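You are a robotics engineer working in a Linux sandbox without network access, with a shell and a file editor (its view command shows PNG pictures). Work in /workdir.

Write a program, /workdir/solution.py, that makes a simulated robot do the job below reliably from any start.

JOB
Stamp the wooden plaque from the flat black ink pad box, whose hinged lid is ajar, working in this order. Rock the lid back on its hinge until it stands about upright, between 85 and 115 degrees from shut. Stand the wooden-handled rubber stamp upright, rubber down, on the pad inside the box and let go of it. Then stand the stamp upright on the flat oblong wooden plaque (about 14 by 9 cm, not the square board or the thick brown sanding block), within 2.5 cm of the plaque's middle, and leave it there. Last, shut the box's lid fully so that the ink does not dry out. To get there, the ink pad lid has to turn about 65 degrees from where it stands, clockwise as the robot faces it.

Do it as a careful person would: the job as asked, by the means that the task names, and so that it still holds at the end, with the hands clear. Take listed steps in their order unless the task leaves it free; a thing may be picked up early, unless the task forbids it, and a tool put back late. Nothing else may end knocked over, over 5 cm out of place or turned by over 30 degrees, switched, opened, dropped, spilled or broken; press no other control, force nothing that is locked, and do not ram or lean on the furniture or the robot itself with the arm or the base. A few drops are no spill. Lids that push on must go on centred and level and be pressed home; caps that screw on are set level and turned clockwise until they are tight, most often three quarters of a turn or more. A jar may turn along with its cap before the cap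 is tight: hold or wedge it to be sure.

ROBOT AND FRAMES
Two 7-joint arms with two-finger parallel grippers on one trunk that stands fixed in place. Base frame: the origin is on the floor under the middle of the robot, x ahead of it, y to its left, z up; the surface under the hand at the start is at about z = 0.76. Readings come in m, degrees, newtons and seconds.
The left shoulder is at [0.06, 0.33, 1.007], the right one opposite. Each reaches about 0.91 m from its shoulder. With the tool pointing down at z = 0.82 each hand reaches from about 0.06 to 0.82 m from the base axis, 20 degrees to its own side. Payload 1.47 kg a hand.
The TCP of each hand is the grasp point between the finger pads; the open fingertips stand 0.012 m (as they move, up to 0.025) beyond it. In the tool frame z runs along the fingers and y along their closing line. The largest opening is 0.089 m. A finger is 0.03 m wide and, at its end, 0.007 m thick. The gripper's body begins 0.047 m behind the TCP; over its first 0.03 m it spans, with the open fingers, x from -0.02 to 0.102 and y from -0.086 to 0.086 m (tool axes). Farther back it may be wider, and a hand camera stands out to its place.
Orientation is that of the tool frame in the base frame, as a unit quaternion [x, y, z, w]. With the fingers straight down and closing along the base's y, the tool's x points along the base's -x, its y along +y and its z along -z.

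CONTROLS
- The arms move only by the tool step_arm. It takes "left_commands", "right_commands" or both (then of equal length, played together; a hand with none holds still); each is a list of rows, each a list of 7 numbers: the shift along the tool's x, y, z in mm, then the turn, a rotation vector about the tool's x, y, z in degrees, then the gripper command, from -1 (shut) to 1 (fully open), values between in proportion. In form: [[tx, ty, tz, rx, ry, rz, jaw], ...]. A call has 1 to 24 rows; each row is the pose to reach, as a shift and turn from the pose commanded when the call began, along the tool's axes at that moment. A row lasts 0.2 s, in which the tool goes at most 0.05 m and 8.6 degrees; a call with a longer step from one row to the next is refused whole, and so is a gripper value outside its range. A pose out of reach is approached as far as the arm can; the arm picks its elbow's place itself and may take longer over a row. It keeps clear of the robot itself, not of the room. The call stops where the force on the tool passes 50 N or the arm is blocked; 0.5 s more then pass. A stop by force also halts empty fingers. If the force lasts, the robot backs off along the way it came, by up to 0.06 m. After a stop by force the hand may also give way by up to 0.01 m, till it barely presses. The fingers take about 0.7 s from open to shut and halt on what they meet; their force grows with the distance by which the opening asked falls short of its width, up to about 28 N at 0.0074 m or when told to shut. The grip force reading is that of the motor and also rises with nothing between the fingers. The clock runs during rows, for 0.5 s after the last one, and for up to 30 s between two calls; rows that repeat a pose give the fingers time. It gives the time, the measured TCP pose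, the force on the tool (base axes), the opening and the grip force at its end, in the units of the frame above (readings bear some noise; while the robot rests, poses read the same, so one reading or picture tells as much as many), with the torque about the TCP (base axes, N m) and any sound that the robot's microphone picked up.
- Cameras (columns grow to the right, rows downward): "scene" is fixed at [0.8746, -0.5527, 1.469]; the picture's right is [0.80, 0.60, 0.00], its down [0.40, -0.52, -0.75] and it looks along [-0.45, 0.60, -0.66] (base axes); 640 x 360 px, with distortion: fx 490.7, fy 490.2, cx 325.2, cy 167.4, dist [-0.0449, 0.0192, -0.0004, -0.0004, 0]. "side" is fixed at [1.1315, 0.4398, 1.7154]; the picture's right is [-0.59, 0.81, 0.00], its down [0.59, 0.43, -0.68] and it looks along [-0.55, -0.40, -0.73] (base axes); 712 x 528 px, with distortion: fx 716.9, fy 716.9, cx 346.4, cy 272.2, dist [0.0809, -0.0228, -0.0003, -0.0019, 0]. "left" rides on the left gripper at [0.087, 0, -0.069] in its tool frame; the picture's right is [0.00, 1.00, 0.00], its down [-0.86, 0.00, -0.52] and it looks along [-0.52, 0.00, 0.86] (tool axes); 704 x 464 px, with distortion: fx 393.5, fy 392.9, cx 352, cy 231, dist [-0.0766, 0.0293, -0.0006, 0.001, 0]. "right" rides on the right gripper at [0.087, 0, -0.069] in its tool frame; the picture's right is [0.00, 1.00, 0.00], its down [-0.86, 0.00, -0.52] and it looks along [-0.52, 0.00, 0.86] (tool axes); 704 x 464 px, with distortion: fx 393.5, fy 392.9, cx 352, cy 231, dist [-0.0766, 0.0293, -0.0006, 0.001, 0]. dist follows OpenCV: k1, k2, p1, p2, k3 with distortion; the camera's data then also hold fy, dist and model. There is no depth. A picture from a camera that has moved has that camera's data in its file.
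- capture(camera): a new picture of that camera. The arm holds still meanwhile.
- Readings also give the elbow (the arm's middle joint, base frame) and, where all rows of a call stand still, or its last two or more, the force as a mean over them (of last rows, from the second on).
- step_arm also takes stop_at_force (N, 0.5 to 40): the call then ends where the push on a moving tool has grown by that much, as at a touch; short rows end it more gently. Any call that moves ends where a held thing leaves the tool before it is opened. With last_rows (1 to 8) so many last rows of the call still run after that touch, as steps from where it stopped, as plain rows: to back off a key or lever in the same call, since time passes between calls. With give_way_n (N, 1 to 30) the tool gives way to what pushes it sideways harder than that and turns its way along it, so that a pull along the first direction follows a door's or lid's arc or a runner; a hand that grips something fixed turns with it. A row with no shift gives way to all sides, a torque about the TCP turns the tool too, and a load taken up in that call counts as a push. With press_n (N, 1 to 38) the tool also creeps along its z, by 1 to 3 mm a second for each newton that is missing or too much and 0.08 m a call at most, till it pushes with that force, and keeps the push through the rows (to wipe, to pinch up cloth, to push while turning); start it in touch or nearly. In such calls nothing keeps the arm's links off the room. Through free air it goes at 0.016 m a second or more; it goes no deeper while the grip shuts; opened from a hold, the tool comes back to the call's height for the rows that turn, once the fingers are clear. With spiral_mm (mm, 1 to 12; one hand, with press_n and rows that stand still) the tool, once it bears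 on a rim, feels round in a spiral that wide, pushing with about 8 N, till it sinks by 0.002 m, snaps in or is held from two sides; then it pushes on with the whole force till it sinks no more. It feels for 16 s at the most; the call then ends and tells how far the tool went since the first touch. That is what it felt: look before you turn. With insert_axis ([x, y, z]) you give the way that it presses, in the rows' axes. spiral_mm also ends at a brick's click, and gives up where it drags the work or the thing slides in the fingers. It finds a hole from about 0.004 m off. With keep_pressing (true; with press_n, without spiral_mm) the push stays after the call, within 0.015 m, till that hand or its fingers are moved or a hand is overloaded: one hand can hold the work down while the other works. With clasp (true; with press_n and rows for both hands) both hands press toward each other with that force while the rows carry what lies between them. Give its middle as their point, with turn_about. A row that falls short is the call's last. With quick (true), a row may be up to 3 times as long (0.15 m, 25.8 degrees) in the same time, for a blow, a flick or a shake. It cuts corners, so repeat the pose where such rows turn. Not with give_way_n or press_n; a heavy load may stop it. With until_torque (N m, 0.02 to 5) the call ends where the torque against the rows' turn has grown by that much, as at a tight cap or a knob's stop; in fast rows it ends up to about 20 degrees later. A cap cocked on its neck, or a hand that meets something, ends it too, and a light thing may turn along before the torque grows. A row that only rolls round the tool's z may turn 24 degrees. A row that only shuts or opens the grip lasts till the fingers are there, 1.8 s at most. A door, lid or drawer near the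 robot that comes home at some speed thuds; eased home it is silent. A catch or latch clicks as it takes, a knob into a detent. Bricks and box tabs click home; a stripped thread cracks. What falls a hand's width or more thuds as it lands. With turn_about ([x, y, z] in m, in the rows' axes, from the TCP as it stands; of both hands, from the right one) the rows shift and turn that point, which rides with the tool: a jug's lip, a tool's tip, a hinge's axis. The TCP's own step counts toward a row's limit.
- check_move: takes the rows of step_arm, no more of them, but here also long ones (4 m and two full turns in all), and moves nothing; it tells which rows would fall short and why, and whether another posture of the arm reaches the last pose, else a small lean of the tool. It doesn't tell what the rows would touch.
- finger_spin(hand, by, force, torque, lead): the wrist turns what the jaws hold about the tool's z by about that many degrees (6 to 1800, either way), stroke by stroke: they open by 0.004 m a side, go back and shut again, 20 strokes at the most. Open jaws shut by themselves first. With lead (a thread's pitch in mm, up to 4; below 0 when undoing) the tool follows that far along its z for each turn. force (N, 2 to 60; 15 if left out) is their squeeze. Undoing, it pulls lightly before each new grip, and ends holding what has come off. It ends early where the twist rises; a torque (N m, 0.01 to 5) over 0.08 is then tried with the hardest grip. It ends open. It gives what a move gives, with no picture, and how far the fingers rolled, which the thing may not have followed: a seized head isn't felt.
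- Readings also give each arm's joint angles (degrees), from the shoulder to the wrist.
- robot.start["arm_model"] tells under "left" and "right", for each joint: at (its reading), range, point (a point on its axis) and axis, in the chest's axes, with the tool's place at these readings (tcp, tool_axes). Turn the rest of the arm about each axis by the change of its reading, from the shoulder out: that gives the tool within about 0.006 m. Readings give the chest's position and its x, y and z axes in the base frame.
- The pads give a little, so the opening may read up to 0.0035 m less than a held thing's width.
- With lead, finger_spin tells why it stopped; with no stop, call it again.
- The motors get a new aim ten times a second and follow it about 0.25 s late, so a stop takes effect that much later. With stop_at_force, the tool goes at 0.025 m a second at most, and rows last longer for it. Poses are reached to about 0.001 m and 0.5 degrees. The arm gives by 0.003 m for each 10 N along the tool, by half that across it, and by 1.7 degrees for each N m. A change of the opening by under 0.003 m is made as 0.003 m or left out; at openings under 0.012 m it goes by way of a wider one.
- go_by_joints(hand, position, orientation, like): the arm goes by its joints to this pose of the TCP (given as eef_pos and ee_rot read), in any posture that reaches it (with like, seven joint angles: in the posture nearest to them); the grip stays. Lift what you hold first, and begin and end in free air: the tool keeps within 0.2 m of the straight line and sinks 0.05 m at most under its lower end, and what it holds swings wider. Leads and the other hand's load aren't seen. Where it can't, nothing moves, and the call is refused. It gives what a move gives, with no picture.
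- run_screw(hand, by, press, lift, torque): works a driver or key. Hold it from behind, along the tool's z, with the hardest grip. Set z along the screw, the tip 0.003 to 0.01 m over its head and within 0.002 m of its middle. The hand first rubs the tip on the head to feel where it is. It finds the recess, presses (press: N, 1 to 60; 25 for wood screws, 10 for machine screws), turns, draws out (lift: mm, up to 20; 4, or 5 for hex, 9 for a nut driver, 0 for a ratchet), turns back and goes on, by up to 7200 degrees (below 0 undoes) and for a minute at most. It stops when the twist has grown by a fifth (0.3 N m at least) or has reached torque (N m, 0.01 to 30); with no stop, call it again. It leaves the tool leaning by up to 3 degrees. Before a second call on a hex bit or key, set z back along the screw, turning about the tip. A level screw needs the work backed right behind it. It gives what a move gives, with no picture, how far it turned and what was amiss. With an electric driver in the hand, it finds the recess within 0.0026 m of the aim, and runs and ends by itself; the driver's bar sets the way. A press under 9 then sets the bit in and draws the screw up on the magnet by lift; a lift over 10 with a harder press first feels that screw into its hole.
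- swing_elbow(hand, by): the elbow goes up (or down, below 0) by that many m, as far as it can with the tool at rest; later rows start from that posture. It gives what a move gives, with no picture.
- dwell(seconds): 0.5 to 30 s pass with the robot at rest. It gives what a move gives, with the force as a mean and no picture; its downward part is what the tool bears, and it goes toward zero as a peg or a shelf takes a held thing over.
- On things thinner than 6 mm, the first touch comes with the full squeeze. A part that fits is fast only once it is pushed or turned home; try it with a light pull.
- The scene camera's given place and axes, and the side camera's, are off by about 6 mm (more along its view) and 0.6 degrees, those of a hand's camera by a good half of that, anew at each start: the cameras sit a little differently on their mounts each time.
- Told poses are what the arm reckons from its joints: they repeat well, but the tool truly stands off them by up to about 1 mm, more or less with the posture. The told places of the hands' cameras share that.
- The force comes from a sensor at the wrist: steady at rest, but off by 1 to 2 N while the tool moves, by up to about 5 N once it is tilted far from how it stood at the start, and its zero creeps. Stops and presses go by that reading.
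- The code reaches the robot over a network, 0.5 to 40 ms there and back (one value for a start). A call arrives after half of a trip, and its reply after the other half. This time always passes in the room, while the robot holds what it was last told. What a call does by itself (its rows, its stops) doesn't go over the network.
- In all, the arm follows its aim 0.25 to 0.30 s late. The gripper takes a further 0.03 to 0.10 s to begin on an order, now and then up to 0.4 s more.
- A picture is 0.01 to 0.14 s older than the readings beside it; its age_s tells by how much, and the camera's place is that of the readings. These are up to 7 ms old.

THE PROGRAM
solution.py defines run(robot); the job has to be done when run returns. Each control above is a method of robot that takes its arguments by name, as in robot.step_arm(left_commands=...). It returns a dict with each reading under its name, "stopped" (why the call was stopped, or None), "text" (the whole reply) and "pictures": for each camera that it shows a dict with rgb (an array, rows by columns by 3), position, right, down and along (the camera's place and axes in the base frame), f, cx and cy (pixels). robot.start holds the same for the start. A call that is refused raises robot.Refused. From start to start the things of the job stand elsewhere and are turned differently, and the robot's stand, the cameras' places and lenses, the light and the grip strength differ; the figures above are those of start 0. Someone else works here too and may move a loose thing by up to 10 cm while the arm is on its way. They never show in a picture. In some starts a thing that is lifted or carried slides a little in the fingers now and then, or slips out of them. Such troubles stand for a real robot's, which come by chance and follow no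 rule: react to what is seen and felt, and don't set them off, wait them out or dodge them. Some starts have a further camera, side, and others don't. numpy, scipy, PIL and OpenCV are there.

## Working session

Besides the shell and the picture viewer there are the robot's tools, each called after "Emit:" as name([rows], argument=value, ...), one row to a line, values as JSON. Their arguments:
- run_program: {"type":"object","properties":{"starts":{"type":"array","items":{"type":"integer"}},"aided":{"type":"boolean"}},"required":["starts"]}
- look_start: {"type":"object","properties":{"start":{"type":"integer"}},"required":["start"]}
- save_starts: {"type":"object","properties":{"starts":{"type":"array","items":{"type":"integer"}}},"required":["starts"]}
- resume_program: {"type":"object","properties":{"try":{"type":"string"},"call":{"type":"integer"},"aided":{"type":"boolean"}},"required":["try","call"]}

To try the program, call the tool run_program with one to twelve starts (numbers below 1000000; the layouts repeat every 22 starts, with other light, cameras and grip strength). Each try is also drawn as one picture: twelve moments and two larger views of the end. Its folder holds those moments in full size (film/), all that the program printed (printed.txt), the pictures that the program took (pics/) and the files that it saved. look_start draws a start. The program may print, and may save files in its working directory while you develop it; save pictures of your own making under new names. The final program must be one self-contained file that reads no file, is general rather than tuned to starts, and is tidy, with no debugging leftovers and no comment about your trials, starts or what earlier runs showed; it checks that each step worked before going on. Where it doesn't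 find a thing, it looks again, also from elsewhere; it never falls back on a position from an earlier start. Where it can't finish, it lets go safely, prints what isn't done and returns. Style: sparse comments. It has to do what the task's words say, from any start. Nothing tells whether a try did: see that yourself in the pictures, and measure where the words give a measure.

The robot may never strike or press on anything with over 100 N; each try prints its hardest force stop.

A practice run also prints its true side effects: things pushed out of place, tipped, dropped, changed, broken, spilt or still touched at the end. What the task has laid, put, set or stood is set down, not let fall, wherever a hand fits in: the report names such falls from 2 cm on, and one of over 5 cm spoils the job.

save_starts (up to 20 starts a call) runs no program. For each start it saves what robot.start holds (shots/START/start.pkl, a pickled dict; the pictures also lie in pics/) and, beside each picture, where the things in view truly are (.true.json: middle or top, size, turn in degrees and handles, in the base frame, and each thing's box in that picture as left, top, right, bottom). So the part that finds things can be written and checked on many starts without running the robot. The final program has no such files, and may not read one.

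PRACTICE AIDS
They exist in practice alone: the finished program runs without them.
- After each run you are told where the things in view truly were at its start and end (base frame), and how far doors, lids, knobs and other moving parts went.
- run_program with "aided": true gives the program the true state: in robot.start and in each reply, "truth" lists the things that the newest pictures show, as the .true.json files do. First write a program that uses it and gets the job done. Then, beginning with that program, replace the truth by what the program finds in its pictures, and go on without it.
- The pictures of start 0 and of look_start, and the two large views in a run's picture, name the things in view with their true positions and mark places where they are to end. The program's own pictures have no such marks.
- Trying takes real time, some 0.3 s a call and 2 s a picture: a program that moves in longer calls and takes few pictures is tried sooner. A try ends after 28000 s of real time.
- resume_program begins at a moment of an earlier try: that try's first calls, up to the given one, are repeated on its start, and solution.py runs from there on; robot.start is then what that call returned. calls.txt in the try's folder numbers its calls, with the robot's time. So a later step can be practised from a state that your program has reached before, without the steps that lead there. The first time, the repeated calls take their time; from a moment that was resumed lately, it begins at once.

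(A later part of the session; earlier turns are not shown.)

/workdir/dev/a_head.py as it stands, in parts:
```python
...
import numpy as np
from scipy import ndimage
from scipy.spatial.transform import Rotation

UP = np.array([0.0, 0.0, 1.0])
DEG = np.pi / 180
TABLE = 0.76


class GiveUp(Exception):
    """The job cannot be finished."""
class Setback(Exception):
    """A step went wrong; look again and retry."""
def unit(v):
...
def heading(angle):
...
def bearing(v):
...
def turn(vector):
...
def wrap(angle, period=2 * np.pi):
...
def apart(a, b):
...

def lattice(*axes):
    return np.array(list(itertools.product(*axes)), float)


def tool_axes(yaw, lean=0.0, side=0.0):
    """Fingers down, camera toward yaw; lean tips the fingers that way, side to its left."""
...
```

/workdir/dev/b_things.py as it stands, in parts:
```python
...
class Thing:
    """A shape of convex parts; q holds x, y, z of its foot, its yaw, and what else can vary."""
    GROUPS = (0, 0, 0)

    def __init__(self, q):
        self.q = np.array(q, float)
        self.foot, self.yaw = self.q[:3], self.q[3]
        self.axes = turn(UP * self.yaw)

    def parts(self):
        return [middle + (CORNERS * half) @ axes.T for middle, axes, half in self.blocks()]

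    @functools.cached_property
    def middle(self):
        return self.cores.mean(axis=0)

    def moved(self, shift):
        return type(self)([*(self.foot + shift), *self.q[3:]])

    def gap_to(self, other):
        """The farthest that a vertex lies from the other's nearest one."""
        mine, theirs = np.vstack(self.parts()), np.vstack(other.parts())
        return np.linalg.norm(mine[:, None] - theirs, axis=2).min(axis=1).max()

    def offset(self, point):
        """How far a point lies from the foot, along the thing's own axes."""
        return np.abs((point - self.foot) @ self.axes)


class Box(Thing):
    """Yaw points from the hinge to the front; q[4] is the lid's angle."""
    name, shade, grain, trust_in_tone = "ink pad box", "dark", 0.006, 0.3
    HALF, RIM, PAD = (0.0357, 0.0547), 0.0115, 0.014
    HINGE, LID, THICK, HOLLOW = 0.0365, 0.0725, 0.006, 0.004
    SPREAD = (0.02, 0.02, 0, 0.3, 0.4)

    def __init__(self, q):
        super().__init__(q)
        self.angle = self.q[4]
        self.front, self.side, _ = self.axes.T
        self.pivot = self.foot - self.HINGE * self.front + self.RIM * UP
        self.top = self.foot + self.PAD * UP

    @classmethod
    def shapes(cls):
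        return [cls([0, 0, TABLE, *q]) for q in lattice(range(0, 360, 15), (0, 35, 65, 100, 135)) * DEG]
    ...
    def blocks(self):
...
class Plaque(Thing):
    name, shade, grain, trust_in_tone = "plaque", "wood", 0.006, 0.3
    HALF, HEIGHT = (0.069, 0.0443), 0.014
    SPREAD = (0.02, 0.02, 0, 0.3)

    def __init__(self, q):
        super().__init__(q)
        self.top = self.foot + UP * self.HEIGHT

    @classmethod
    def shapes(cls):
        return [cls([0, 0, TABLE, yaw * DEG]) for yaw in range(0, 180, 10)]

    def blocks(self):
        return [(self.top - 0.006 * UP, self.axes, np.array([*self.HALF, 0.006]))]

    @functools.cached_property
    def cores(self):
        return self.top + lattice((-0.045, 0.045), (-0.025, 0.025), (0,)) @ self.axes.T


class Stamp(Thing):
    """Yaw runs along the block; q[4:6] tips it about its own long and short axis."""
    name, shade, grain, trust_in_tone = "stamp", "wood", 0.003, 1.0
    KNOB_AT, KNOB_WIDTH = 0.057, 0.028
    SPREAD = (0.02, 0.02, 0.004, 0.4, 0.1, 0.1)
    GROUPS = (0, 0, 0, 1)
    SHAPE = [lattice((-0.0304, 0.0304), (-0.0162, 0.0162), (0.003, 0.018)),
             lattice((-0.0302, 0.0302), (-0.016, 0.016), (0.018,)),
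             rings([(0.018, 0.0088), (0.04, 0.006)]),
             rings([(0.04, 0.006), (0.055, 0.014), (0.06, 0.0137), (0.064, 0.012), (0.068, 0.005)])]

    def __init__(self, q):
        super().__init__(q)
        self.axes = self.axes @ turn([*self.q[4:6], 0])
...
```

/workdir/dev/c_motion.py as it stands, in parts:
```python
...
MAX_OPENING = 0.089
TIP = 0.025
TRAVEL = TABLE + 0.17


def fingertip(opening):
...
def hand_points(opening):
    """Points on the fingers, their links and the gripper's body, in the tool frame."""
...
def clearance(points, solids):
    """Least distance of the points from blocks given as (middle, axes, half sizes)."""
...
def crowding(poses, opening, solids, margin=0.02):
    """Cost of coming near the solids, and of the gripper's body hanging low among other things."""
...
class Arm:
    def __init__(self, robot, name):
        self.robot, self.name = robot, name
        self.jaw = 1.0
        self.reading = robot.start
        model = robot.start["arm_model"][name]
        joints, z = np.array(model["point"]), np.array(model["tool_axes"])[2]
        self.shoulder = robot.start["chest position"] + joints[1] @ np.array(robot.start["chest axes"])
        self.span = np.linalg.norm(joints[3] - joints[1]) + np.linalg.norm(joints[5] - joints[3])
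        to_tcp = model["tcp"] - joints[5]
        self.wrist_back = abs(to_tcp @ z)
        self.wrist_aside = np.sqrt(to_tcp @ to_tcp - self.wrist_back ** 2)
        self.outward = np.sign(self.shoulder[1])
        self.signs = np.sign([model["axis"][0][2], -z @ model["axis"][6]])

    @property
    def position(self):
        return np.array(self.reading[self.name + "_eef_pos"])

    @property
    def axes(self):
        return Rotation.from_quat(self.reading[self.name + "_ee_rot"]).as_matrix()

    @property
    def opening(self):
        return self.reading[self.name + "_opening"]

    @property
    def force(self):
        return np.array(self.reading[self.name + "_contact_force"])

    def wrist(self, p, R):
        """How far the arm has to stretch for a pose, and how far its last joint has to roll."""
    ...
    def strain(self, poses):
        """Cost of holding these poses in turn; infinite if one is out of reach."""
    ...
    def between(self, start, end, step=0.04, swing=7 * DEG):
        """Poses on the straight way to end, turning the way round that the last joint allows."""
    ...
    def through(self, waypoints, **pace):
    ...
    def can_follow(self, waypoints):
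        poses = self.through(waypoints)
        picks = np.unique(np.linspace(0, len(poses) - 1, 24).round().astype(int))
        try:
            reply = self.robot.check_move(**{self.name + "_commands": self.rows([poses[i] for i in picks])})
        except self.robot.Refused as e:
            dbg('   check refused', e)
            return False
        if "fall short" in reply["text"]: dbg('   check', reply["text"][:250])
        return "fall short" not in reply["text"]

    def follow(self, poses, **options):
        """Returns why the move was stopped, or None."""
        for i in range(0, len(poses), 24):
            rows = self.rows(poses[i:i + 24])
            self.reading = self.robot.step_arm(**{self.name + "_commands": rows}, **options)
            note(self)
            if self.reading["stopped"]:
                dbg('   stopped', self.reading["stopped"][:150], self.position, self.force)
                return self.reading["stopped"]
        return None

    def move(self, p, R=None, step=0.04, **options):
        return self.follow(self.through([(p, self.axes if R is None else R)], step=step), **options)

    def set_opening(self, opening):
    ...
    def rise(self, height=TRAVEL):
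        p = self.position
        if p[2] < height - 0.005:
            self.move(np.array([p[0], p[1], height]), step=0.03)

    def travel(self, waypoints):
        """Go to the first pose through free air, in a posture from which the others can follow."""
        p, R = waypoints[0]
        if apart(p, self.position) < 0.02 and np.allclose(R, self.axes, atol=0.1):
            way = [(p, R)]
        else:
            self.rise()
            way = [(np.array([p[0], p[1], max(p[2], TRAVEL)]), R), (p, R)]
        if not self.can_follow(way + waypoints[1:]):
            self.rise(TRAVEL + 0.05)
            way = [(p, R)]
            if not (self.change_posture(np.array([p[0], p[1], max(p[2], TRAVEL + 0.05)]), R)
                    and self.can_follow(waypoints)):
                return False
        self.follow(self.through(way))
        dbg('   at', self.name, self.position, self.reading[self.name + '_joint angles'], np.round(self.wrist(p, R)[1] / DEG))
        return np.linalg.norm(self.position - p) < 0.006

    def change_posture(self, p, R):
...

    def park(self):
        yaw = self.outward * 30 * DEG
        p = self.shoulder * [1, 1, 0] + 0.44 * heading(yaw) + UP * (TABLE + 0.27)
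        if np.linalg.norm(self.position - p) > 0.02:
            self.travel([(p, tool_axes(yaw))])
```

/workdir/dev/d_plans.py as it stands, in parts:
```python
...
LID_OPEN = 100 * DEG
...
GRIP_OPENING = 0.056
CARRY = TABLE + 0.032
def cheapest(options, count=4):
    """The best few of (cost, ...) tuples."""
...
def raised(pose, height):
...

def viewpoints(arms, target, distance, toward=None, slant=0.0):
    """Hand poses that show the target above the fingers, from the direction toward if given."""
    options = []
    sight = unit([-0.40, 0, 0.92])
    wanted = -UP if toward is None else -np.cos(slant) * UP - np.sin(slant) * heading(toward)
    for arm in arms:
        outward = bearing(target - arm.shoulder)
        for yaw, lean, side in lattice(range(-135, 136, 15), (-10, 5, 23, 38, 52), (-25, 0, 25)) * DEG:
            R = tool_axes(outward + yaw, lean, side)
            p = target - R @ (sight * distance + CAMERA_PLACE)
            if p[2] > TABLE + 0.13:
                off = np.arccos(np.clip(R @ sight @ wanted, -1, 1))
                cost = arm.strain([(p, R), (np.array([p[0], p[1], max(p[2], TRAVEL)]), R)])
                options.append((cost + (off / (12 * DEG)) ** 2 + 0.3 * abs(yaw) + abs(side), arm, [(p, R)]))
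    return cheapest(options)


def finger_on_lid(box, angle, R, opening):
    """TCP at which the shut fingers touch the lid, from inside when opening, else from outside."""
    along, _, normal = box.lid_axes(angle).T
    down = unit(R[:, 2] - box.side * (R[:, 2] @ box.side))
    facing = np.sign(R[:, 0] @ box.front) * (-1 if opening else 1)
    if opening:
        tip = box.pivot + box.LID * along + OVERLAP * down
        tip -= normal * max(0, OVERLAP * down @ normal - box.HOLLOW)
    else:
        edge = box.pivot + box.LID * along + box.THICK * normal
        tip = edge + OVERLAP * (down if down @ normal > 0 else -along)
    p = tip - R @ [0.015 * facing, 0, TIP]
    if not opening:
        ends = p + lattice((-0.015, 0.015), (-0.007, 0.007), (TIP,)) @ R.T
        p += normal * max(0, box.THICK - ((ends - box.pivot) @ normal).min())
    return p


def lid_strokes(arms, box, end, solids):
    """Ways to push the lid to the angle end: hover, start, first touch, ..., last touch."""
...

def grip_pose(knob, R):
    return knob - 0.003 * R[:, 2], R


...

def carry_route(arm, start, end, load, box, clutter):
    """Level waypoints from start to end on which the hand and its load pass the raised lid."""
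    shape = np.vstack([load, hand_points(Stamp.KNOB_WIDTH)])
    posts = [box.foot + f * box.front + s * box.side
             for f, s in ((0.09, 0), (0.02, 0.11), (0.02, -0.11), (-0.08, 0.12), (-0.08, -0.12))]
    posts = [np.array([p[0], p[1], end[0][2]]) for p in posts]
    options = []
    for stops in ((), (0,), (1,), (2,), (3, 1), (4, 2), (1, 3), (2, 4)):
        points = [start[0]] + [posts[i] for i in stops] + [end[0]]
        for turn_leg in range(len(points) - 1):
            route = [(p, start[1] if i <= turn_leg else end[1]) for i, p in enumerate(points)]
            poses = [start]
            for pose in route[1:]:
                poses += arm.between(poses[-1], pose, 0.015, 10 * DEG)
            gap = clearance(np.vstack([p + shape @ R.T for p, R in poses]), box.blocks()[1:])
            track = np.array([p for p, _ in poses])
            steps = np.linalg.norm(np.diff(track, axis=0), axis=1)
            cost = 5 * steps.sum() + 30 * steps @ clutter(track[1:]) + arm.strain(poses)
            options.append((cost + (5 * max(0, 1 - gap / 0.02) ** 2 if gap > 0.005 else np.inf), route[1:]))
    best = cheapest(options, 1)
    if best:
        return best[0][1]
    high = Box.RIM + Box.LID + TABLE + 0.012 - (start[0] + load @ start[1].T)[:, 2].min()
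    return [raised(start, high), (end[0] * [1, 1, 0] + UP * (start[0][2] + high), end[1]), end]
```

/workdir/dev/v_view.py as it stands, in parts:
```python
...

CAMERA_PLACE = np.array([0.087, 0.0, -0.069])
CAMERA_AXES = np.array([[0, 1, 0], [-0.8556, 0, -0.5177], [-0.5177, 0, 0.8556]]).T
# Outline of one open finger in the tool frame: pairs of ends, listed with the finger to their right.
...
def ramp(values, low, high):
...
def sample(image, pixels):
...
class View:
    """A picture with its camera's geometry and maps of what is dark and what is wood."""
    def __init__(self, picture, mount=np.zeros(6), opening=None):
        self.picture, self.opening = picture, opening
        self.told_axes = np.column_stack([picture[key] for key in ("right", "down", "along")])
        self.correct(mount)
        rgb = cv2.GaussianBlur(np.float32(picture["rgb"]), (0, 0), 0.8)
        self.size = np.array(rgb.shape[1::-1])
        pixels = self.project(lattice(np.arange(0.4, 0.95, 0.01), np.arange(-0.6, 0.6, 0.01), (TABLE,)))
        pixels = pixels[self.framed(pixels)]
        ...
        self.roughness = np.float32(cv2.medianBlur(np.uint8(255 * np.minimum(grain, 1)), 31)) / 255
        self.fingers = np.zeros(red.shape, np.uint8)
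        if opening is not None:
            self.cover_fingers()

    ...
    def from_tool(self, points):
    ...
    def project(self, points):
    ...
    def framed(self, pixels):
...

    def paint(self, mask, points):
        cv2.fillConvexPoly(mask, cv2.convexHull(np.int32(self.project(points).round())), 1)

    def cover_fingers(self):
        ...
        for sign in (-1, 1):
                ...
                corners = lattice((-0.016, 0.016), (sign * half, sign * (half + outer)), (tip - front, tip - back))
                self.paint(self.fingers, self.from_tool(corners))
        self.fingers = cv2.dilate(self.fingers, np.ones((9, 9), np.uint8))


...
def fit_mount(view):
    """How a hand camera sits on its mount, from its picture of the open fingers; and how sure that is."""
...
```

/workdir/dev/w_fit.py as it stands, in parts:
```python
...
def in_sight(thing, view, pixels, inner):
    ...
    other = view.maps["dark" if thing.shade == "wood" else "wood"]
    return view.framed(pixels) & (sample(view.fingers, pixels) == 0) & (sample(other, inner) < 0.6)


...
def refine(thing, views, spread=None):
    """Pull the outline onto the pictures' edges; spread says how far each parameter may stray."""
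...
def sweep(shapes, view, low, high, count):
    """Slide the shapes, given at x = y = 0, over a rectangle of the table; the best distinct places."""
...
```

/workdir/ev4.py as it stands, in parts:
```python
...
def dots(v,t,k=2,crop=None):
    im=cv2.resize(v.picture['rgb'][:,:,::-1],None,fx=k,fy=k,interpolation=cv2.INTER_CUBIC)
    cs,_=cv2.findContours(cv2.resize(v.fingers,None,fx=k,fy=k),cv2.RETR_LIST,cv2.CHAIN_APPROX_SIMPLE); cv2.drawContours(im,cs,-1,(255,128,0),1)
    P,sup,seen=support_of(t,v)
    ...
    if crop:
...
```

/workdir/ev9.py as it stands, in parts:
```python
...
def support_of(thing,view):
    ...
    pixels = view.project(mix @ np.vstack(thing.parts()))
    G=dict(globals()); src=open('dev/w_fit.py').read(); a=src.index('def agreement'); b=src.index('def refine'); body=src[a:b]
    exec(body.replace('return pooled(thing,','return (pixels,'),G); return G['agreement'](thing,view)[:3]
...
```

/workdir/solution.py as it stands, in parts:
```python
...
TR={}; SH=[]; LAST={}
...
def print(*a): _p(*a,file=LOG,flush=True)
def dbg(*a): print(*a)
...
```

```bash
cd /workdir; python - <<'E'
s=open('dev/a_head.py').read()
s=s.replace("from scipy import ndimage\n","")
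open('dev/a_head.py','w').write(s)

s=open('dev/c_motion.py').read()
import re
s=s.replace("        except self.robot.Refused as e:\n            dbg('   check refused', e)\n","        except self.robot.Refused:\n")
s=s.replace("        except self.robot.Refused as e:\n            dbg('   refused', e)\n","        except self.robot.Refused:\n")
s='\n'.join(l for l in s.split('\n') if 'dbg(' not in l and 'note(self)' not in l)
s=s.replace('''    @property
    def force(self):
        return np.array(self.reading[self.name + "_contact_force"])

''','')
s=s.replace('''    def move(self, p, R=None, step=0.04, **options):
        return self.follow(self.through([(p, self.axes if R is None else R)], step=step), **options)
''','''    def move(self, p, R=None, step=0.04, swing=7 * DEG, **options):
        return self.follow(self.through([(p, self.axes if R is None else R)], step=step, swing=swing), **options)
''')
s=s.replace("self.move(np.array([p[0], p[1], height]), step=0.03)","self.move(at_height(p, height), step=0.03)")
s=s.replace("way = [(np.array([p[0], p[1], max(p[2], TRAVEL)]), R), (p, R)]","way = [(at_height(p, max(p[2], TRAVEL)), R), (p, R)]")
s=s.replace("if not (self.change_posture(np.array([p[0], p[1], max(p[2], TRAVEL + 0.05)]), R)\n                    and self.can_follow(waypoints)):","if not (self.change_posture(at_height(p, max(p[2], TRAVEL + 0.05)), R) and self.can_follow(waypoints)):")
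open('dev/c_motion.py','w').write(s)

s=open('dev/a_head.py').read()
s=s.replace("def lattice(","def at_height(point, z):\n    return np.array([point[0], point[1], z])\n\n\ndef lattice(")
open('dev/a_head.py','w').write(s)

s=open('dev/b_things.py').read()
s=s.replace('''    SPREAD = (0.02, 0.02, 0, 0.3, 0.4)
''','''    SPREAD, LIKELY, SURE = (0.02, 0.02, 0, 0.3, 0.4), 0.72, 0.85
''').replace('''    SPREAD = (0.02, 0.02, 0, 0.3)
''','''    SPREAD, LIKELY, SURE = (0.02, 0.02, 0, 0.3), 0.74, 0.85
''').replace('''    SPREAD = (0.02, 0.02, 0.004, 0.4, 0.1, 0.1)
''','''    SPREAD, LIKELY, SURE = (0.02, 0.02, 0.004, 0.4, 0.1, 0.1), 0.62, 0.72
''')
s=s.replace('''    def __init__(self, q):
        self.q = np.array(q, float)
''','''    def __init__(self, q):
        self.q = np.array(q, float)
''')
s=s.replace('''    def offset(self, point):
        """How far a point lies from the foot, along the thing's own axes."""
        return np.abs((point - self.foot) @ self.axes)
''','''    def settled(self):
        return self
''')
s=s.replace('''        self.top = self.foot + self.PAD * UP

''','''        self.top = self.foot + self.PAD * UP
        self.stamp_yaws = self.yaw + np.array([90, -90, 75, 105, -75, -105, 60, 120, -60, -120]) * DEG

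''')
s=s.replace('''    @functools.cached_property
    def cores(self):
        return np.array([middle + s * self.side''','''    def bears(self, stamp):
        forth, aside, _ = np.abs((stamp.foot - self.top) @ self.axes)
        return stamp.tilt < 6 * DEG and forth < 0.012 and aside < 0.018

    @functools.cached_property
    def cores(self):
        return np.array([middle + s * self.side''')
s=s.replace('''        self.top = self.foot + UP * self.HEIGHT

''','''        self.top = self.foot + UP * self.HEIGHT
        self.stamp_yaws = self.yaw + np.arange(0, 360, 15) * DEG

''')
s=s.replace('''    @functools.cached_property
    def cores(self):
        return self.top + lattice''','''    def bears(self, stamp):
        return stamp.tilt < 6 * DEG and apart(stamp.foot, self.top) < 0.017

    @functools.cached_property
    def cores(self):
        return self.top + lattice''')
s=s.replace('''class Stamp(Thing):''','''class Spot:
    """A bare place on the table."""
    stamp_yaws = np.arange(0, 360, 15) * DEG

    def __init__(self, place):
        self.top = at_height(place, TABLE)


class Stamp(Thing):''')
s=s.replace('''    def parts(self):
        return [self.foot + part @ self.axes.T''','''    def settled(self):
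        """Without the noise in height and tilt, where it clearly stands flat on something."""
        if self.tilt > 6 * DEG:
            return self
        return Stamp([*self.foot[:2], TABLE + Box.PAD * (self.foot[2] > TABLE + Box.PAD / 2), self.yaw, 0, 0])

    def parts(self):
        return [self.foot + part @ self.axes.T''')
open('dev/b_things.py','w').write(s)

s=open('dev/v_view.py').read()
s=s.replace("        self.fingers = np.zeros(red.shape, np.uint8)","""        self.busy = np.max([*self.maps.values(), ramp(cv2.GaussianBlur(grain, (0, 0), 3), 0.09, 0.18)], axis=0)
        self.hidden = np.zeros(red.shape, np.uint8)""")
s=s.replace('''    def paint(self, mask, points):
        cv2.fillConvexPoly(mask, cv2.convexHull(np.int32(self.project(points).round())), 1)
''','''    def hide(self, points):
        hull = cv2.convexHull(np.int32(self.project(points).round()))
        cv2.fillConvexPoly(self.hidden, hull, 1)
        cv2.polylines(self.hidden, [hull], True, 1, 9)
''')
s=s.replace("self.paint(self.fingers, self.from_tool(corners))\n        self.fingers = cv2.dilate(self.fingers, np.ones((9, 9), np.uint8))","self.hide(self.from_tool(corners))")
s=s.replace("cover_fingers","hide_fingers")
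s=s.replace("CAMERA_PLACE = np.array([0.087, 0.0, -0.069])\n","")
open('dev/v_view.py','w').write(s)
s=open('dev/c_motion.py').read()
s=s.replace("TRAVEL = TABLE + 0.17\n","TRAVEL = TABLE + 0.17\nCAMERA_PLACE = np.array([0.087, 0.0, -0.069])\n")
open('dev/c_motion.py','w').write(s)

s=open('dev/w_fit.py').read().replace("view.fingers","view.hidden")
s=s.rstrip('\n')+'''


def matches(kind, view, low, high, seeds=(), count=36):
    """Distinct fits within a rectangle of the table, with their agreement, the best first."""
    fits = [refine(thing, [view]) for thing in [*seeds, *sweep(kind.shapes(), view, low, high, count)]]
    best = []
    for score, fit in sorted(((agreement(fit, view), fit) for fit in fits), key=lambda f: -f[0]):
        if score > 0.4 and all(fit.gap_to(other) > kind.grain for _, other in best):
            best.append((score, fit))
    return best


def joint_fit(thing, views):
    """One fit for several pictures, each of which may be off by a little; and its mean agreement."""
    thing = refine(thing, views)
    shift = (0.002, 0.002) + (0,) * (len(thing.q) - 2)
    return np.mean([agreement(refine(thing, [view], shift), view) for view in views]), thing


def candidates(kind, views):
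    """Where overviews of the table suggest the thing, the likeliest place first."""
    per_view = [matches(kind, view, *WORKSPACE) for view in views]

    def backing(thing):
        return sum(max([score for score, fit in fits if fit.gap_to(thing) < 0.04], default=0) ** 6
                   for fits in per_view)

    best = []
    for _, thing in sorted(itertools.chain(*per_view), key=lambda f: -backing(f[1]) - f[0]):
        if all(apart(thing.middle, other.middle) > 0.05 for other in best):
            best.append(thing)
    return best


class Clutter:
    """Places near which no overview shows that there is free air just above the table."""
    CELL = 0.005

    def __init__(self, views):
        self.low = WORKSPACE[0] - 0.1
        xs, ys = (np.arange(a, b, self.CELL) for a, b in zip(self.low, WORKSPACE[1] + 0.1))
        self.layers = {}
        for height in (0, CARRY - TABLE):
            points = lattice(xs, ys, (TABLE + height,)).reshape(len(xs), len(ys), 3)
            taken = np.ones(points.shape[:2], np.float32)
            for view in views:
                pixels = view.project(points)
                taken = np.minimum(taken, np.where(view.framed(pixels), sample(view.busy, pixels), 1))
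            disc = cv2.getStructuringElement(cv2.MORPH_ELLIPSE, (15, 15))
            self.layers[height > 0] = cv2.blur(cv2.dilate(cv2.medianBlur(np.float32(taken), 3), disc), (5, 5))

    def at(self, points, aloft=True):
        return sample(self.layers[aloft], (points[:, :2] - self.low)[:, ::-1] / self.CELL)


'''
open('dev/w_fit.py','w').write(s)
s=open('dev/a_head.py').read()
s=s.replace("TABLE = 0.76\n","TABLE = 0.76\nWORKSPACE = np.array([[0.33, -0.6], [0.93, 0.6]])\n")
open('dev/a_head.py','w').write(s)

s=open('dev/d_plans.py').read()
a=s.index("def viewpoints"); b=s.index("def finger_on_lid")
s=s[:a]+'''def viewpoints(arms, target, toward, slant, solids, grip=None):
    """Hand poses that show the target above the fingers, at a slant from the direction toward."""
    options = []
    sight = unit([-0.28 if grip else -0.40, 0, 0.92])
    wanted = -np.cos(slant) * UP - np.sin(slant) * heading(toward)
    for arm in [grip.arm] if grip else arms:
        outward = bearing(target - arm.shoulder)
        turns = lattice(range(-135, 136, 15), (-10, 5, 23, 38, 52), (-25, 0, 25)) * DEG
        if grip:
            choices = [(0, grip.pose(target, yaw)[1]) for yaw in Spot.stamp_yaws]
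        else:
            choices = [(0.3 * abs(yaw) + abs(side), tool_axes(outward + yaw, lean, side)) for yaw, lean, side in turns]
        for cost, R in choices:
            ray = R @ sight
            p = target - 0.27 * ray - R @ CAMERA_PLACE
            p -= ray * max(0, (p[2] - (TRAVEL if grip else TABLE + 0.14)) / min(ray[2], -0.1))
            cost += arm.strain([(p, R), (at_height(p, max(p[2], TRAVEL)), R)])
            cost += (np.arccos(np.clip(ray @ wanted, -1, 1)) / (12 * DEG)) ** 2
            if np.isfinite(cost):
                blocked = clearance(target - np.arange(0.03, 0.15, 0.01)[:, None] * ray, solids) < 0.015
                options.append((cost + 20 * blocked + 0.5 * arm.parked, arm, [(p, R)]))
    return cheapest(options)


'''+s[b:]
a=s.index("def grip_pose"); b=s.index("def carry_route")
s=s[:a]+'''class Grip:
    """How the stamp lies in a hand that takes it by the knob."""

    def __init__(self, arm, stamp, p, R):
        self.arm, self.origin = arm, (p, R)
        self.foot, self.axes = (stamp.foot - p) @ R, R.T @ stamp.axes
        self.parts = [(part - p) @ R for part in stamp.parts()]

    def pose(self, foot, yaw):
        """The hand's pose at which the stamp stands upright at foot."""
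        R = turn(UP * yaw) @ self.axes.T
        return foot - R @ self.foot, R

    def lifted(self, pose):
        """The pose raised or lowered till the knob is at carrying height."""
        p, R = pose
        knob = p + R @ (self.foot + Stamp.KNOB_AT * self.axes[:, 2])
        return raised(pose, CARRY + Stamp.KNOB_AT - knob[2])


def pose_cost(arm, pose, solids):
    cost = arm.strain([pose, raised(pose, 0.07)])
    return cost + crowding([pose], GRIP_OPENING, solids) if np.isfinite(cost) else cost


def grips(arms, stamp, solids):
    if stamp.tilt < 45 * DEG:
        choices = lattice(np.arange(0, 360, 15) + stamp.yaw / DEG, (0, 12, 22, 30, 38, 46)) * DEG
    else:
        choices = lattice(np.array([0, 180]) + bearing(stamp.axes[:, 2]) / DEG, range(-30, 71, 10)) * DEG
    fingers = hand_points(GRIP_OPENING)
    fingers = fingers[fingers[:, 2] > 0]
    options = []
    for arm, (yaw, lean) in itertools.product(arms, choices):
        R = tool_axes(yaw, lean)
        p = stamp.knob - 0.003 * R[:, 2]
        p = p + UP * max(0, 0.004 - clearance(p + fingers @ R.T, []))
        cost = pose_cost(arm, (p, R), solids) + ((lean - 15 * DEG) / (25 * DEG)) ** 2
        if np.isfinite(cost):
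            options.append((cost, Grip(arm, stamp, p, R)))
    return options


def placings(grip, site, solids, axes_now):
    """Hand poses that stand the held stamp on the site, with their costs."""
    options = []
    for yaw in site.stamp_yaws:
        p, R = grip.pose(site.top, yaw)
        askew = abs(wrap(yaw - site.stamp_yaws[0], np.pi)) / (20 * DEG)
        cost = pose_cost(grip.arm, (p, R), solids) + askew ** 2 * (1 if isinstance(site, Box) else 0.03)
        options.append((cost + 0.2 * abs(wrap(bearing(R[:, 1]) - bearing(axes_now[:, 1]))), (p, R)))
    return cheapest(options, 3)


def transfers(arms, stamp, site, solids):
    """Ways to take the stamp and stand it on the site: (cost, grip, the hand's pose there)."""
    return cheapest([(cost + more, grip, end) for cost, grip in grips(arms, stamp, solids)
                     for more, end in placings(grip, site, solids, grip.origin[1])[:1]], 6)


'''+s[b:]
a=s.index("def carry_route")
s=s[:a]+'''def carry_route(grip, start, end, box, clutter):
    """Waypoints from start to end on which the hand and the stamp pass the raised lid, low if they can."""
    shape = np.vstack([*grip.parts[:2], np.vstack(grip.parts[2:])[::4], hand_points(Stamp.KNOB_WIDTH)])
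    posts = [at_height(box.foot + f * box.front + s * box.side, end[0][2])
             for f, s in ((0.09, 0), (0.02, 0.11), (0.02, -0.11), (-0.08, 0.12), (-0.08, -0.12))]
    high = TABLE + Box.RIM + Box.LID + 0.02 - CARRY
    routes = [[raised(start, high), raised(end, high), end]]
    for stops in ((), (0,), (1,), (2,), (3, 1), (4, 2), (1, 3), (2, 4)):
        points = [posts[i] for i in stops] + [end[0]]
        routes += [[(p, start[1] if i < leg else end[1]) for i, p in enumerate(points)] for leg in range(len(points))]
    options = []
    for route in routes:
        poses = [start]
        for pose in route:
            poses += grip.arm.between(poses[-1], pose, 0.015, 10 * DEG)
        gap = clearance(np.vstack([p + shape @ R.T for p, R in poses]), box.blocks()[1:])
        track = np.array([p for p, _ in poses])
        steps = np.linalg.norm(np.diff(track, axis=0), axis=1)
        cost = 5 * steps.sum() + grip.arm.strain(poses) + 5 * max(0, 1 - gap / 0.02) ** 2 + 50 * (gap < 0.005)
        options.append((cost + (6 if route is routes[0] else 30 * steps @ clutter.at(track[1:])), route))
    return min(options, key=lambda option: option[0])[1]


'''
open('dev/d_plans.py','w').write(s)

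s=open('dev/c_motion.py').read()
a=s.index("    def park(self):")
s=s[:a]+'''    @property
    def parked(self):
        return np.linalg.norm(self.position - self.rest[0]) < 0.02

    def park(self):
        if not self.parked:
            self.travel([self.rest])


'''
s=s.replace("        self.signs = np.sign(","        yaw = self.outward * 30 * DEG\n        self.rest = at_height(self.shoulder + 0.44 * heading(yaw), TABLE + 0.27), tool_axes(yaw)\n        self.signs = np.sign(")
open('dev/c_motion.py','w').write(s)
E
cat > dev/x_job.py <<'E'
# ---------------------------------------------------------------- the job

STATIONS = ((0.53, 0.24, 0), (0.62, 0.22, -35), (0.48, 0.42, 25))
SIGHTLINES = np.array([(180, 25), (110, 32), (250, 32), (0, 5)]) * DEG


class Job:
    def __init__(self, robot):
        self.robot = robot
        self.arms = [Arm(robot, "left"), Arm(robot, "right")]
        self.fixed_cameras = [name for name in ("scene", "side") if name in robot.start["pictures"]]
        self.mounts = {arm.name: (np.zeros(6), 0.6) for arm in self.arms}
        self.known, self.fresh, self.doubted = {}, set(), []
        self.overviews, self.clutter, self.grip = [], None, None
        for arm in self.arms:
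            self.calibrate(arm, robot.start["pictures"].get(arm.name))

    # Looking

    def calibrate(self, arm, picture):
        if picture and arm.opening > MAX_OPENING - 0.001 and self.mounts[arm.name][1] < 0.95:
            self.mounts[arm.name] = max(self.mounts[arm.name], fit_mount(View(picture)), key=lambda m: m[1])

    def view(self, arm):
        picture = self.robot.capture(camera=arm.name)["pictures"][arm.name]
        self.calibrate(arm, picture)
        view = View(picture, self.mounts[arm.name][0], arm.opening)
        if self.grip:
            for part in self.grip.parts:
                view.hide(view.from_tool(part))
        return view

    def survey(self, station=STATIONS[0]):
        x, y, yaw = station
        for arm in self.arms:
            arm.travel([(np.array([x, arm.outward * y, TABLE + 0.36]), tool_axes(arm.outward * yaw * DEG, 38 * DEG))])
            arm.set_opening(MAX_OPENING)
        self.overviews = [self.view(arm) for arm in self.arms]
        self.overviews += [View(self.robot.capture(camera=name)["pictures"][name]) for name in self.fixed_cameras]
        self.clutter = Clutter(self.overviews)

    def guesses(self, kind):
        if kind in self.known:
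            yield self.known[kind]
        else:
            yield from candidates(kind, self.overviews)[:2]
        for station in () if self.grip else STATIONS:
            self.survey(station)
            yield from candidates(kind, self.overviews)[:3]

    def inspect(self, guess):
        """The thing at or near the guess, as close pictures show it; None if they do not."""
        kind, views = type(guess), []
        sightlines = list(SIGHTLINES)
        if kind is Box:
            # Seen from its front, an open box has the outline of one that faces the other way.
            sightlines[:3] = sorted(sightlines[:3], key=lambda line: abs(np.cos(line[0] - guess.yaw)))
        for toward, slant in sightlines:
            lid = self.known[Box].blocks()[1:] if kind is not Box and Box in self.known else []
            arm, _ = self.reach(viewpoints(self.arms, guess.middle, toward, slant, lid, self.grip), quietly=True)
            if arm is None:
                continue
            if not self.grip:
                arm.set_opening(MAX_OPENING)
            views = views[-1:] + [self.view(arm)]
            fit = refine(guess, views[-1:])
            unmoved = guess is self.known.get(kind) and apart(fit.foot, guess.foot) < 0.01
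            if unmoved and agreement(fit, views[-1]) > kind.SURE:
                return fit
            fits = matches(kind, views[-1], guess.middle - 0.15, guess.middle + 0.15, [guess])[:6]
            if fits:
                score, best = max((joint_fit(fit, views) for _, fit in fits), key=lambda f: f[0])
                if len(views) == 2 and score > kind.LIKELY:
                    return best
                if fits[0][0] > kind.LIKELY - 0.1:
                    guess = fits[0][1]
        return None

    def locate(self, kind):
        for guess in self.guesses(kind):
            thing = self.inspect(guess)
            if thing:
                return self.learn(thing.settled())
        raise (Setback if self.grip else GiveUp)(f"the {kind.name} was not found")

    def learn(self, thing):
        self.known[type(thing)] = thing
        self.fresh.add(type(thing))
        return thing

    def recall(self, kind):
        return self.known[kind] if kind in self.fresh else self.locate(kind)

    def still_there(self, thing, view, least_seen):
        """The thing as the picture shows it, or None if that is not about where it was."""
        fit = refine(thing, [view])
        if agreement(fit, view, least_seen) > 0.55 and fit.gap_to(thing) < 0.012:
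            return fit.settled()
        # Where a proper look has already proved such a doubt wrong, the picture is at fault.
        if any(type(other) is type(thing) and other.gap_to(thing) < 0.006 for other in self.doubted):
            return thing
        self.doubted.append(thing)
        return None

    def confirm(self, thing, arm, least_seen):
        seen = self.still_there(thing, self.view(arm), least_seen)
        if seen is None:
            raise Setback(f"the {thing.name} is no longer where it was")
        return seen

    # Moving

    def reach(self, options, quietly=False):
        """Bring a hand to the start of the first of these (cost, arm, poses) that it can follow."""
        for index, (_, arm, poses) in enumerate(options):
            for other in self.arms:
                if other is not arm:
                    other.park()
            if arm.travel(poses):
                return arm, index
        if quietly:
            return None, None
        raise Setback("no hand reaches the place")

    def push_lid(self, box, end):
        solids = self.known[Stamp].blocks() if Stamp in self.known else []
        options = lid_strokes(self.arms, box, end, solids)
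        arm, index = self.reach(options)
        seen = self.learn(self.confirm(box, arm, 0.6))
        _, start, *touches = [(p + seen.foot - box.foot, R) for p, R in options[index][2]]
        arm.set_opening(0)
        if arm.move(*start, step=0.005, stop_at_force=4):
            raise Setback("the fingers met something on their way to the lid")
        self.confirm(seen, arm, 0.3)
        jammed = arm.follow(arm.through(touches[:1], step=0.004) + touches[1:], stop_at_force=8)
        self.known[Box] = Box([*seen.q[:4], end])
        self.fresh.discard(Box)
        if jammed or end > 10 * DEG:
            arm.move(arm.position + 0.015 * unit(start[0] - touches[0][0]), step=0.01)
        return arm

    def pick_up(self, stamp, options):
        routes = []
        for cost, grip, end in options:
            up = grip.lifted(grip.origin)
            route = carry_route(grip, up, grip.lifted(end), self.known[Box], self.clutter)
            routes.append((cost, grip.arm, [raised(grip.origin, 0.07), grip.origin, up, *route, end]))
        arm, index = self.reach(routes)
        arm.set_opening(GRIP_OPENING)
        seen = self.learn(self.confirm(stamp, arm, 0.6))
        p, R = options[index][1].origin
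        if arm.move(p + seen.knob - stamp.knob, R, step=0.005, stop_at_force=4):
            raise Setback("the fingers met something on their way to the stamp")
        self.confirm(seen, arm, 0.3)
        arm.set_opening(0)
        self.fresh.discard(Stamp)
        self.grip = Grip(arm, seen, arm.position, arm.axes)
        self.carry([])
        self.carry([self.grip.lifted(self.grip.origin)], step=0.008)

    def carry(self, route, step=0.02):
        arm = self.grip.arm
        stopped = arm.follow(arm.through(route, step=step, swing=5 * DEG))
        if abs(arm.opening - Stamp.KNOB_WIDTH) > 0.008:
            self.known[Stamp] = Stamp([*at_height(arm.position, TABLE), self.known[Stamp].yaw, 0, 0])
            self.grip = None
            raise Setback("the stamp is not held by its knob")
        if stopped:
            raise Setback("the stamp could not be carried on")

    def bring_over(self, site):
        """Carry the stamp over the site, following it if it has been moved; the pose to set it down."""
        grip, arm = self.grip, self.grip.arm
        for _ in range(4):
            for _, end in placings(grip, site, self.known[Box].blocks()[1:], arm.axes):
                route = carry_route(grip, (arm.position, arm.axes), grip.lifted(end), self.known[Box], self.clutter)
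                if arm.position[2] > TRAVEL - 0.01:
                    route = [(at_height(end[0], arm.position[2]), end[1]), grip.lifted(end)]
                if arm.can_follow(route + [end]):
                    break
            else:
                raise Setback("the hand does not reach the place for the stamp")
            self.carry(route)
            seen = site if isinstance(site, Spot) else self.still_there(site, self.view(arm), 0.3)
            if seen:
                return seen, (end[0] + seen.top - site.top, end[1])
            site = self.locate(type(site))
            self.carry([])
        raise Setback("the place for the stamp does not stay put")

    def set_down(self, end):
        grip, arm = self.grip, self.grip.arm
        self.carry([grip.lifted(end)], step=0.01)
        arm.move(*raised(end, -0.02), step=0.0015, stop_at_force=3)
        axes = arm.axes @ grip.axes
        self.known[Stamp] = Stamp([*(arm.position + arm.axes @ grip.foot), bearing(axes[:, 0]), 0, 0]).settled()
        self.grip = None
        arm.set_opening(GRIP_OPENING)
        arm.move(arm.position + UP * 0.07, step=0.015)
        return arm

    def free_spots(self, near):
        places = lattice(np.arange(0.4, 0.75, 0.02), np.arange(-0.4, 0.41, 0.02), (TABLE,))
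        taken = self.clutter.at(places, aloft=False)
        cost = np.linalg.norm(places[:, :2] - near[:2], axis=1) + taken
        return [Spot(places[i]) for i in np.argsort(cost)[:30:3] if taken[i] < 0.5]

    def move_aside(self, stamp, site):
        """Stand the stamp on a bare spot from which a hand can take it to the site."""
        self.survey()
        lid = self.known[Box].blocks()[1:]
        for spot in self.free_spots(stamp.foot if stamp.tilt > 45 * DEG else (stamp.foot + site.top) / 2):
            options = transfers(self.arms, stamp, spot, lid)
            if options and (stamp.tilt > 45 * DEG or transfers(self.arms, Stamp([*spot.top, 0, 0, 0]), site, lid)):
                self.pick_up(stamp, options)
                self.set_down(self.bring_over(spot)[1])
                return self.locate(Stamp)
        raise GiveUp("no hand can take the stamp to its place")

    def stand_stamp_on(self, kind):
        site, stamp = self.recall(kind), self.recall(Stamp)
        lid = self.recall(Box).blocks()[1:]
        for _ in range(3):
            options = transfers(self.arms, stamp, site, lid) if stamp.tilt < 45 * DEG else []
            if options:
                break
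            stamp = self.move_aside(stamp, site)
        self.pick_up(stamp, options)
        site, end = self.bring_over(site)
        view = self.view(self.set_down(end))
        for thing in (site, self.known[Stamp]):
            fit = refine(thing, [view])
            if agreement(fit, view, 0.6) > thing.LIKELY and fit.gap_to(thing) < 0.012:
                self.learn(fit.settled())
            else:
                self.fresh.discard(type(thing))
        if not self.recall(kind).bears(self.recall(Stamp)):
            raise Setback(f"the stamp does not stand in the middle of the {kind.name}")

    def clear_hands(self):
        """Put back what is held and lift the hands out of the way."""
        if self.grip:
            grip, arm = self.grip, self.grip.arm
            if abs(arm.opening - Stamp.KNOB_WIDTH) < 0.008:
                arm.travel([grip.lifted(grip.origin)])
                arm.move(at_height(arm.position, grip.origin[0][2] - 0.02), step=0.002, stop_at_force=3)
            self.grip = None
        for arm in self.arms:
            if arm.opening > 0.005:
                arm.set_opening(max(arm.opening, GRIP_OPENING))
            arm.rise()

    # The steps

    def open_lid(self):
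        box = self.recall(Box)
        if abs(box.angle - LID_OPEN) > 11 * DEG:
            self.push_lid(box, LID_OPEN)
            if abs(self.locate(Box).angle - LID_OPEN) > 11 * DEG:
                raise Setback("the lid does not stand upright")

    def ink_stamp(self):
        self.open_lid()
        self.stand_stamp_on(Box)

    def stamp_plaque(self):
        self.stand_stamp_on(Plaque)

    def shut_lid(self):
        box = self.recall(Box)
        arm = self.push_lid(box, min(5 * DEG, box.angle - DEG))
        arm.move(arm.position - UP * 0.016, step=0.0006, stop_at_force=3)
        gap = clearance(arm.position + hand_points(0) @ arm.axes.T, []) - Box.RIM - Box.THICK
        self.known[Box] = Box([*self.known[Box].q[:4], 0])
        if self.locate(Box).angle > 5 * DEG or abs(gap) > 0.003:
            raise Setback("the lid is not shut")

    def check_stamp(self):
        if not self.locate(Plaque).bears(self.locate(Stamp)):
            self.stand_stamp_on(Plaque)

    def persist(self, step, tries=7):
        for _ in range(tries):
            try:
                return step()
            except Setback as setback:
                reason = setback
                self.clear_hands()
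                self.fresh.clear()
        raise GiveUp(reason)


def run(robot):
    job = Job(robot)
    to_do = [("open the lid", job.open_lid), ("ink the stamp", job.ink_stamp),
             ("stand the stamp on the plaque", job.stamp_plaque), ("shut the lid", job.shut_lid),
             ("make sure that the stamp still stands on the plaque", job.check_stamp)]
    try:
        job.survey()
        while to_do:
            job.persist(to_do[0][1])
            to_do.pop(0)
    except (GiveUp, robot.Refused) as reason:
        print(f"Stopped: {reason}. Not done: {'; '.join(task for task, _ in to_do)}.")
    job.clear_hands()
    for arm in job.arms:
        arm.park()
E
cat > dev/z_trace.py <<'E'


# ======== practice harness
import pickle, traceback, time
np.set_printoptions(precision=3, suppress=True, linewidth=200)
LOG = open('log.txt', 'w'); SH = []; TR = {}; DEPTH = [0]; NOW = [0, 0]; BRIEF = []
def log(*a): print('%3d %5.0f' % (NOW[1], NOW[0]), ' ' * DEPTH[0], *a, file=LOG, flush=True)
def tr(kind):
    try:
        if kind is Box: p = TR['ink pad']; return Box([*p['centre'][:2], TABLE, (p['yaw'] - 90) * DEG, TR['ink pad lid']['now'] * DEG])
        if kind is Plaque: p = TR['wooden plaque']; return Plaque([*p['centre'][:2], TABLE, p['yaw'] * DEG])
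        p = TR['rubber stamp']; return Stamp([*p['centre'][:2], p['centre'][2] - 0.034, p['yaw'] * DEG, p['tilt'] * DEG, 0])
    except KeyError: return None
def fmt(x):
    if isinstance(x, Thing):
        q = x.q.copy(); q[3:] /= DEG; t = tr(type(x))
        return '%s%s%s' % (type(x).__name__, q, '' if t is None else '~%.0fmm' % (1000 * x.gap_to(t)))
    if isinstance(x, Arm): return x.name
    if isinstance(x, type): return x.__name__
    if isinstance(x, Spot): return 'Spot%s' % x.top
    if isinstance(x, (float, int, str)) or x is None: return str(round(x, 3) if isinstance(x, float) else x)
    if isinstance(x, tuple): return '(' + ' '.join(map(fmt, x)) + ')'
    return str(x) if isinstance(x, np.ndarray) and x.size <= 3 else '.'
def traced(f, name):
    def g(*a, **k):
        log(name, *map(fmt, a[1:])); DEPTH[0] += 1
        try:
            r = f(*a, **k)
            if r is not None or name in ('inspect', 'still_there'): log('->', fmt(r))
            return r
        except (Setback, GiveUp) as e:
            if not getattr(e, 'told', 0): e.told = 1; log('!!', type(e).__name__, e); BRIEF.append('%d:%s' % (NOW[1], e))
            raise
        finally: DEPTH[0] -= 1
    return g
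for n in 'survey inspect locate still_there push_lid pick_up bring_over set_down move_aside stand_stamp_on clear_hands open_lid shut_lid check_stamp'.split():
    setattr(Job, n, traced(getattr(Job, n), n))
_ag = agreement; _jf = joint_fit; _m = matches; QUIET = [0]
def agreement(t, v, ls=0.75):
    a = _ag(t, v, ls)
    if not QUIET[0]: log('agree %.2f' % a, fmt(t))
    return a
def hush(f, tell):
    def g(*a, **k):
        QUIET[0] += 1
        try: r = f(*a, **k)
        finally: QUIET[0] -= 1
        if not QUIET[0]: tell(r)
        return r
    return g
matches = hush(matches, lambda r: log('matches', *map(fmt, r[:2])))
joint_fit = hush(joint_fit, lambda r: r[0] > .6 and log('joint', fmt(r)))
candidates = hush(candidates, lambda r: log('candidates', *map(fmt, r[:3])))
class Proxy:
    def __init__(s, r): s.r = r; s.start = r.start; s.Refused = r.Refused; s.note(r.start)
    def note(s, o):
        for t in o.get('truth', []):
            if 'centre' in t:
                old = TR.get(t['name'])
                if old and t['name'] in ('ink pad', 'wooden plaque') and apart(old['centre'], t['centre']) > 0.004: log('MOVED', t['name'], old['centre'], old['yaw'], t['centre'], t['yaw'])
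                TR[t['name']] = t
        NOW[0] = o.get('time_s', NOW[0])
    def __getattr__(s, n):
        def g(**k):
            NOW[1] += 1
            try: o = getattr(s.r, n)(**k)
            except s.r.Refused as e: log('REFUSED', n, str(e)[:150]); raise
            s.note(o)
            if n == 'check_move' and 'fall short' in o['text']: log('check', o['text'][:160])
            if n == 'go_by_joints': log('by joints', k['hand'])
            if n != 'check_move' and o.get('stopped'): log('stopped', o['stopped'][:70], *[np.array(o[h + '_eef_pos']) for h in ('left', 'right') if h + '_commands' in k])
            if 'heard' in o: log('heard', o['heard'])
            if n == 'capture':
                c = k['camera']; arm = [a for a in JOB[0].arms if a.name == c]; p = dict(o['pictures'][c])
                p['rgb'] = cv2.imencode('.png', p['rgb'])[1]
                SH.append(dict(cam=c, pic=p, truth=dict(TR), call=NOW[1], opening=arm[0].opening if arm else None, mount=JOB[0].mounts.get(c, [np.zeros(6)])[0], known={k.__name__: v.q for k, v in JOB[0].known.items()}, held=JOB[0].grip and JOB[0].grip.parts))
                log('pic', len(SH) - 1, c)
            return o
        return g
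JOB = []; _init = Job.__init__; _run = run
def init(s, r): JOB.append(s); _init(s, r)
Job.__init__ = init
def run(robot):
    t = time.process_time()
    try: _run(Proxy(robot))
    except Exception: print(traceback.format_exc()[-900:])
    log('mounts', {k: round(v[1], 2) for k, v in JOB[0].mounts.items()})
    print('calls %d pics %d sim %.0f cpu %.0f' % (NOW[1], len(SH), NOW[0], time.process_time() - t), BRIEF)
    pickle.dump(SH, open('shots.pkl', 'wb'))
E
cat > build.sh <<'E'
#!/bin/bash
cd /workdir; cat dev/a_head.py dev/b_things.py dev/c_motion.py dev/d_plans.py dev/v_view.py dev/w_fit.py dev/x_job.py > solution.py
for f in "$@"; do cat dev/$f.py >> solution.py; done
python -m py_compile solution.py && wc -l solution.py; python -m pyflakes solution.py 2>/dev/null
E
chmod +x build.sh; sed -i 's/v\.fingers/v.hidden/' ev*.py; ./build.sh z_trace; tail -c 200 dev/v_view.py | cat -A | tail -3; tail -c 100 dev/c_motion.py | cat -A | tail -3
```

```text
1296 solution.py
    return mount, np.mean((np.abs(offsets) < 1) & (heights > 0.3))$
$
$
            self.travel([self.rest])$
$
$
```

Emit:
run_program(starts=[4], aided=true)

```text
start 4: the program ran to its end; ended at 271 s after 139 calls; force stops 0; side effects: none; picture: runs/008_start4/film.png
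truly, at the start (base frame, m): ink pad lid middle [0.775, -0.158, 0.797], turned to 34.8 degrees (shut 0.0, open 180.0); rubber stamp middle [0.625, 0.194, 0.794], turned -90.0 degrees; ink pad middle [0.779, -0.151, 0.767], turned 147.0 degrees; wooden plaque top [0.8, 0.02, 0.774], turned 0.0 degrees; small wooden block middle [0.75, 0.14, 0.765], turned -12.0 degrees; paint brush middle [0.55, -0.45, 0.767], turned 0.0 degrees; small wooden block middle [0.755, 0.245, 0.765], turned 80.0 degrees; small wooden block middle [0.788, 0.175, 0.765], turned 8.0 degrees; wooden plaque middle [0.8, 0.02, 0.767], turned 0.0 degrees
truly, at the end (base frame, m): ink pad lid middle [0.694, -0.116, 0.777], turned to -0.0 degrees (shut 0.0, open 180.0); rubber stamp middle [0.8, 0.021, 0.808], turned -59.0 degrees; ink pad middle [0.693, -0.117, 0.767], turned 151.0 degrees; wooden plaque top [0.8, 0.02, 0.774], turned 0.0 degrees; adhesive tube cap middle [0.487, 0.647, 0.779], turned -9.0 degrees; square base board middle [0.55, -0.55, 0.766], turned 0.0 degrees; paint brush middle [0.55, -0.45, 0.767], turned 0.0 degrees; craft adhesive tube middle [0.496, 0.709, 0.771], turned -9.0 degrees; wooden slat middle [0.6, 0.619, 0.773], turned 101.0 degrees; candle holder middle [0.749, 0.573, 0.822], turned 0.0 degrees; round glass plate middle [0.751, 0.57, 0.762], turned 0.0 degrees; spring clamp middle [0.782, -0.504, 0.773], turned 21.0 degrees
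truly, parts that move: ink pad lid turns from 0 (shut) to 180 (open) degrees: 34.8 at the start, -0 to 92 on the way, -0 at the end; battery candle button slides from 0 (shut) to 3 (open) mm: -0 at the start, -0 to -0 on the way, -0 at the end
calls 139 pics 31 sim 270 cpu 66 ['25:the ink pad box is no longer where it was']
```

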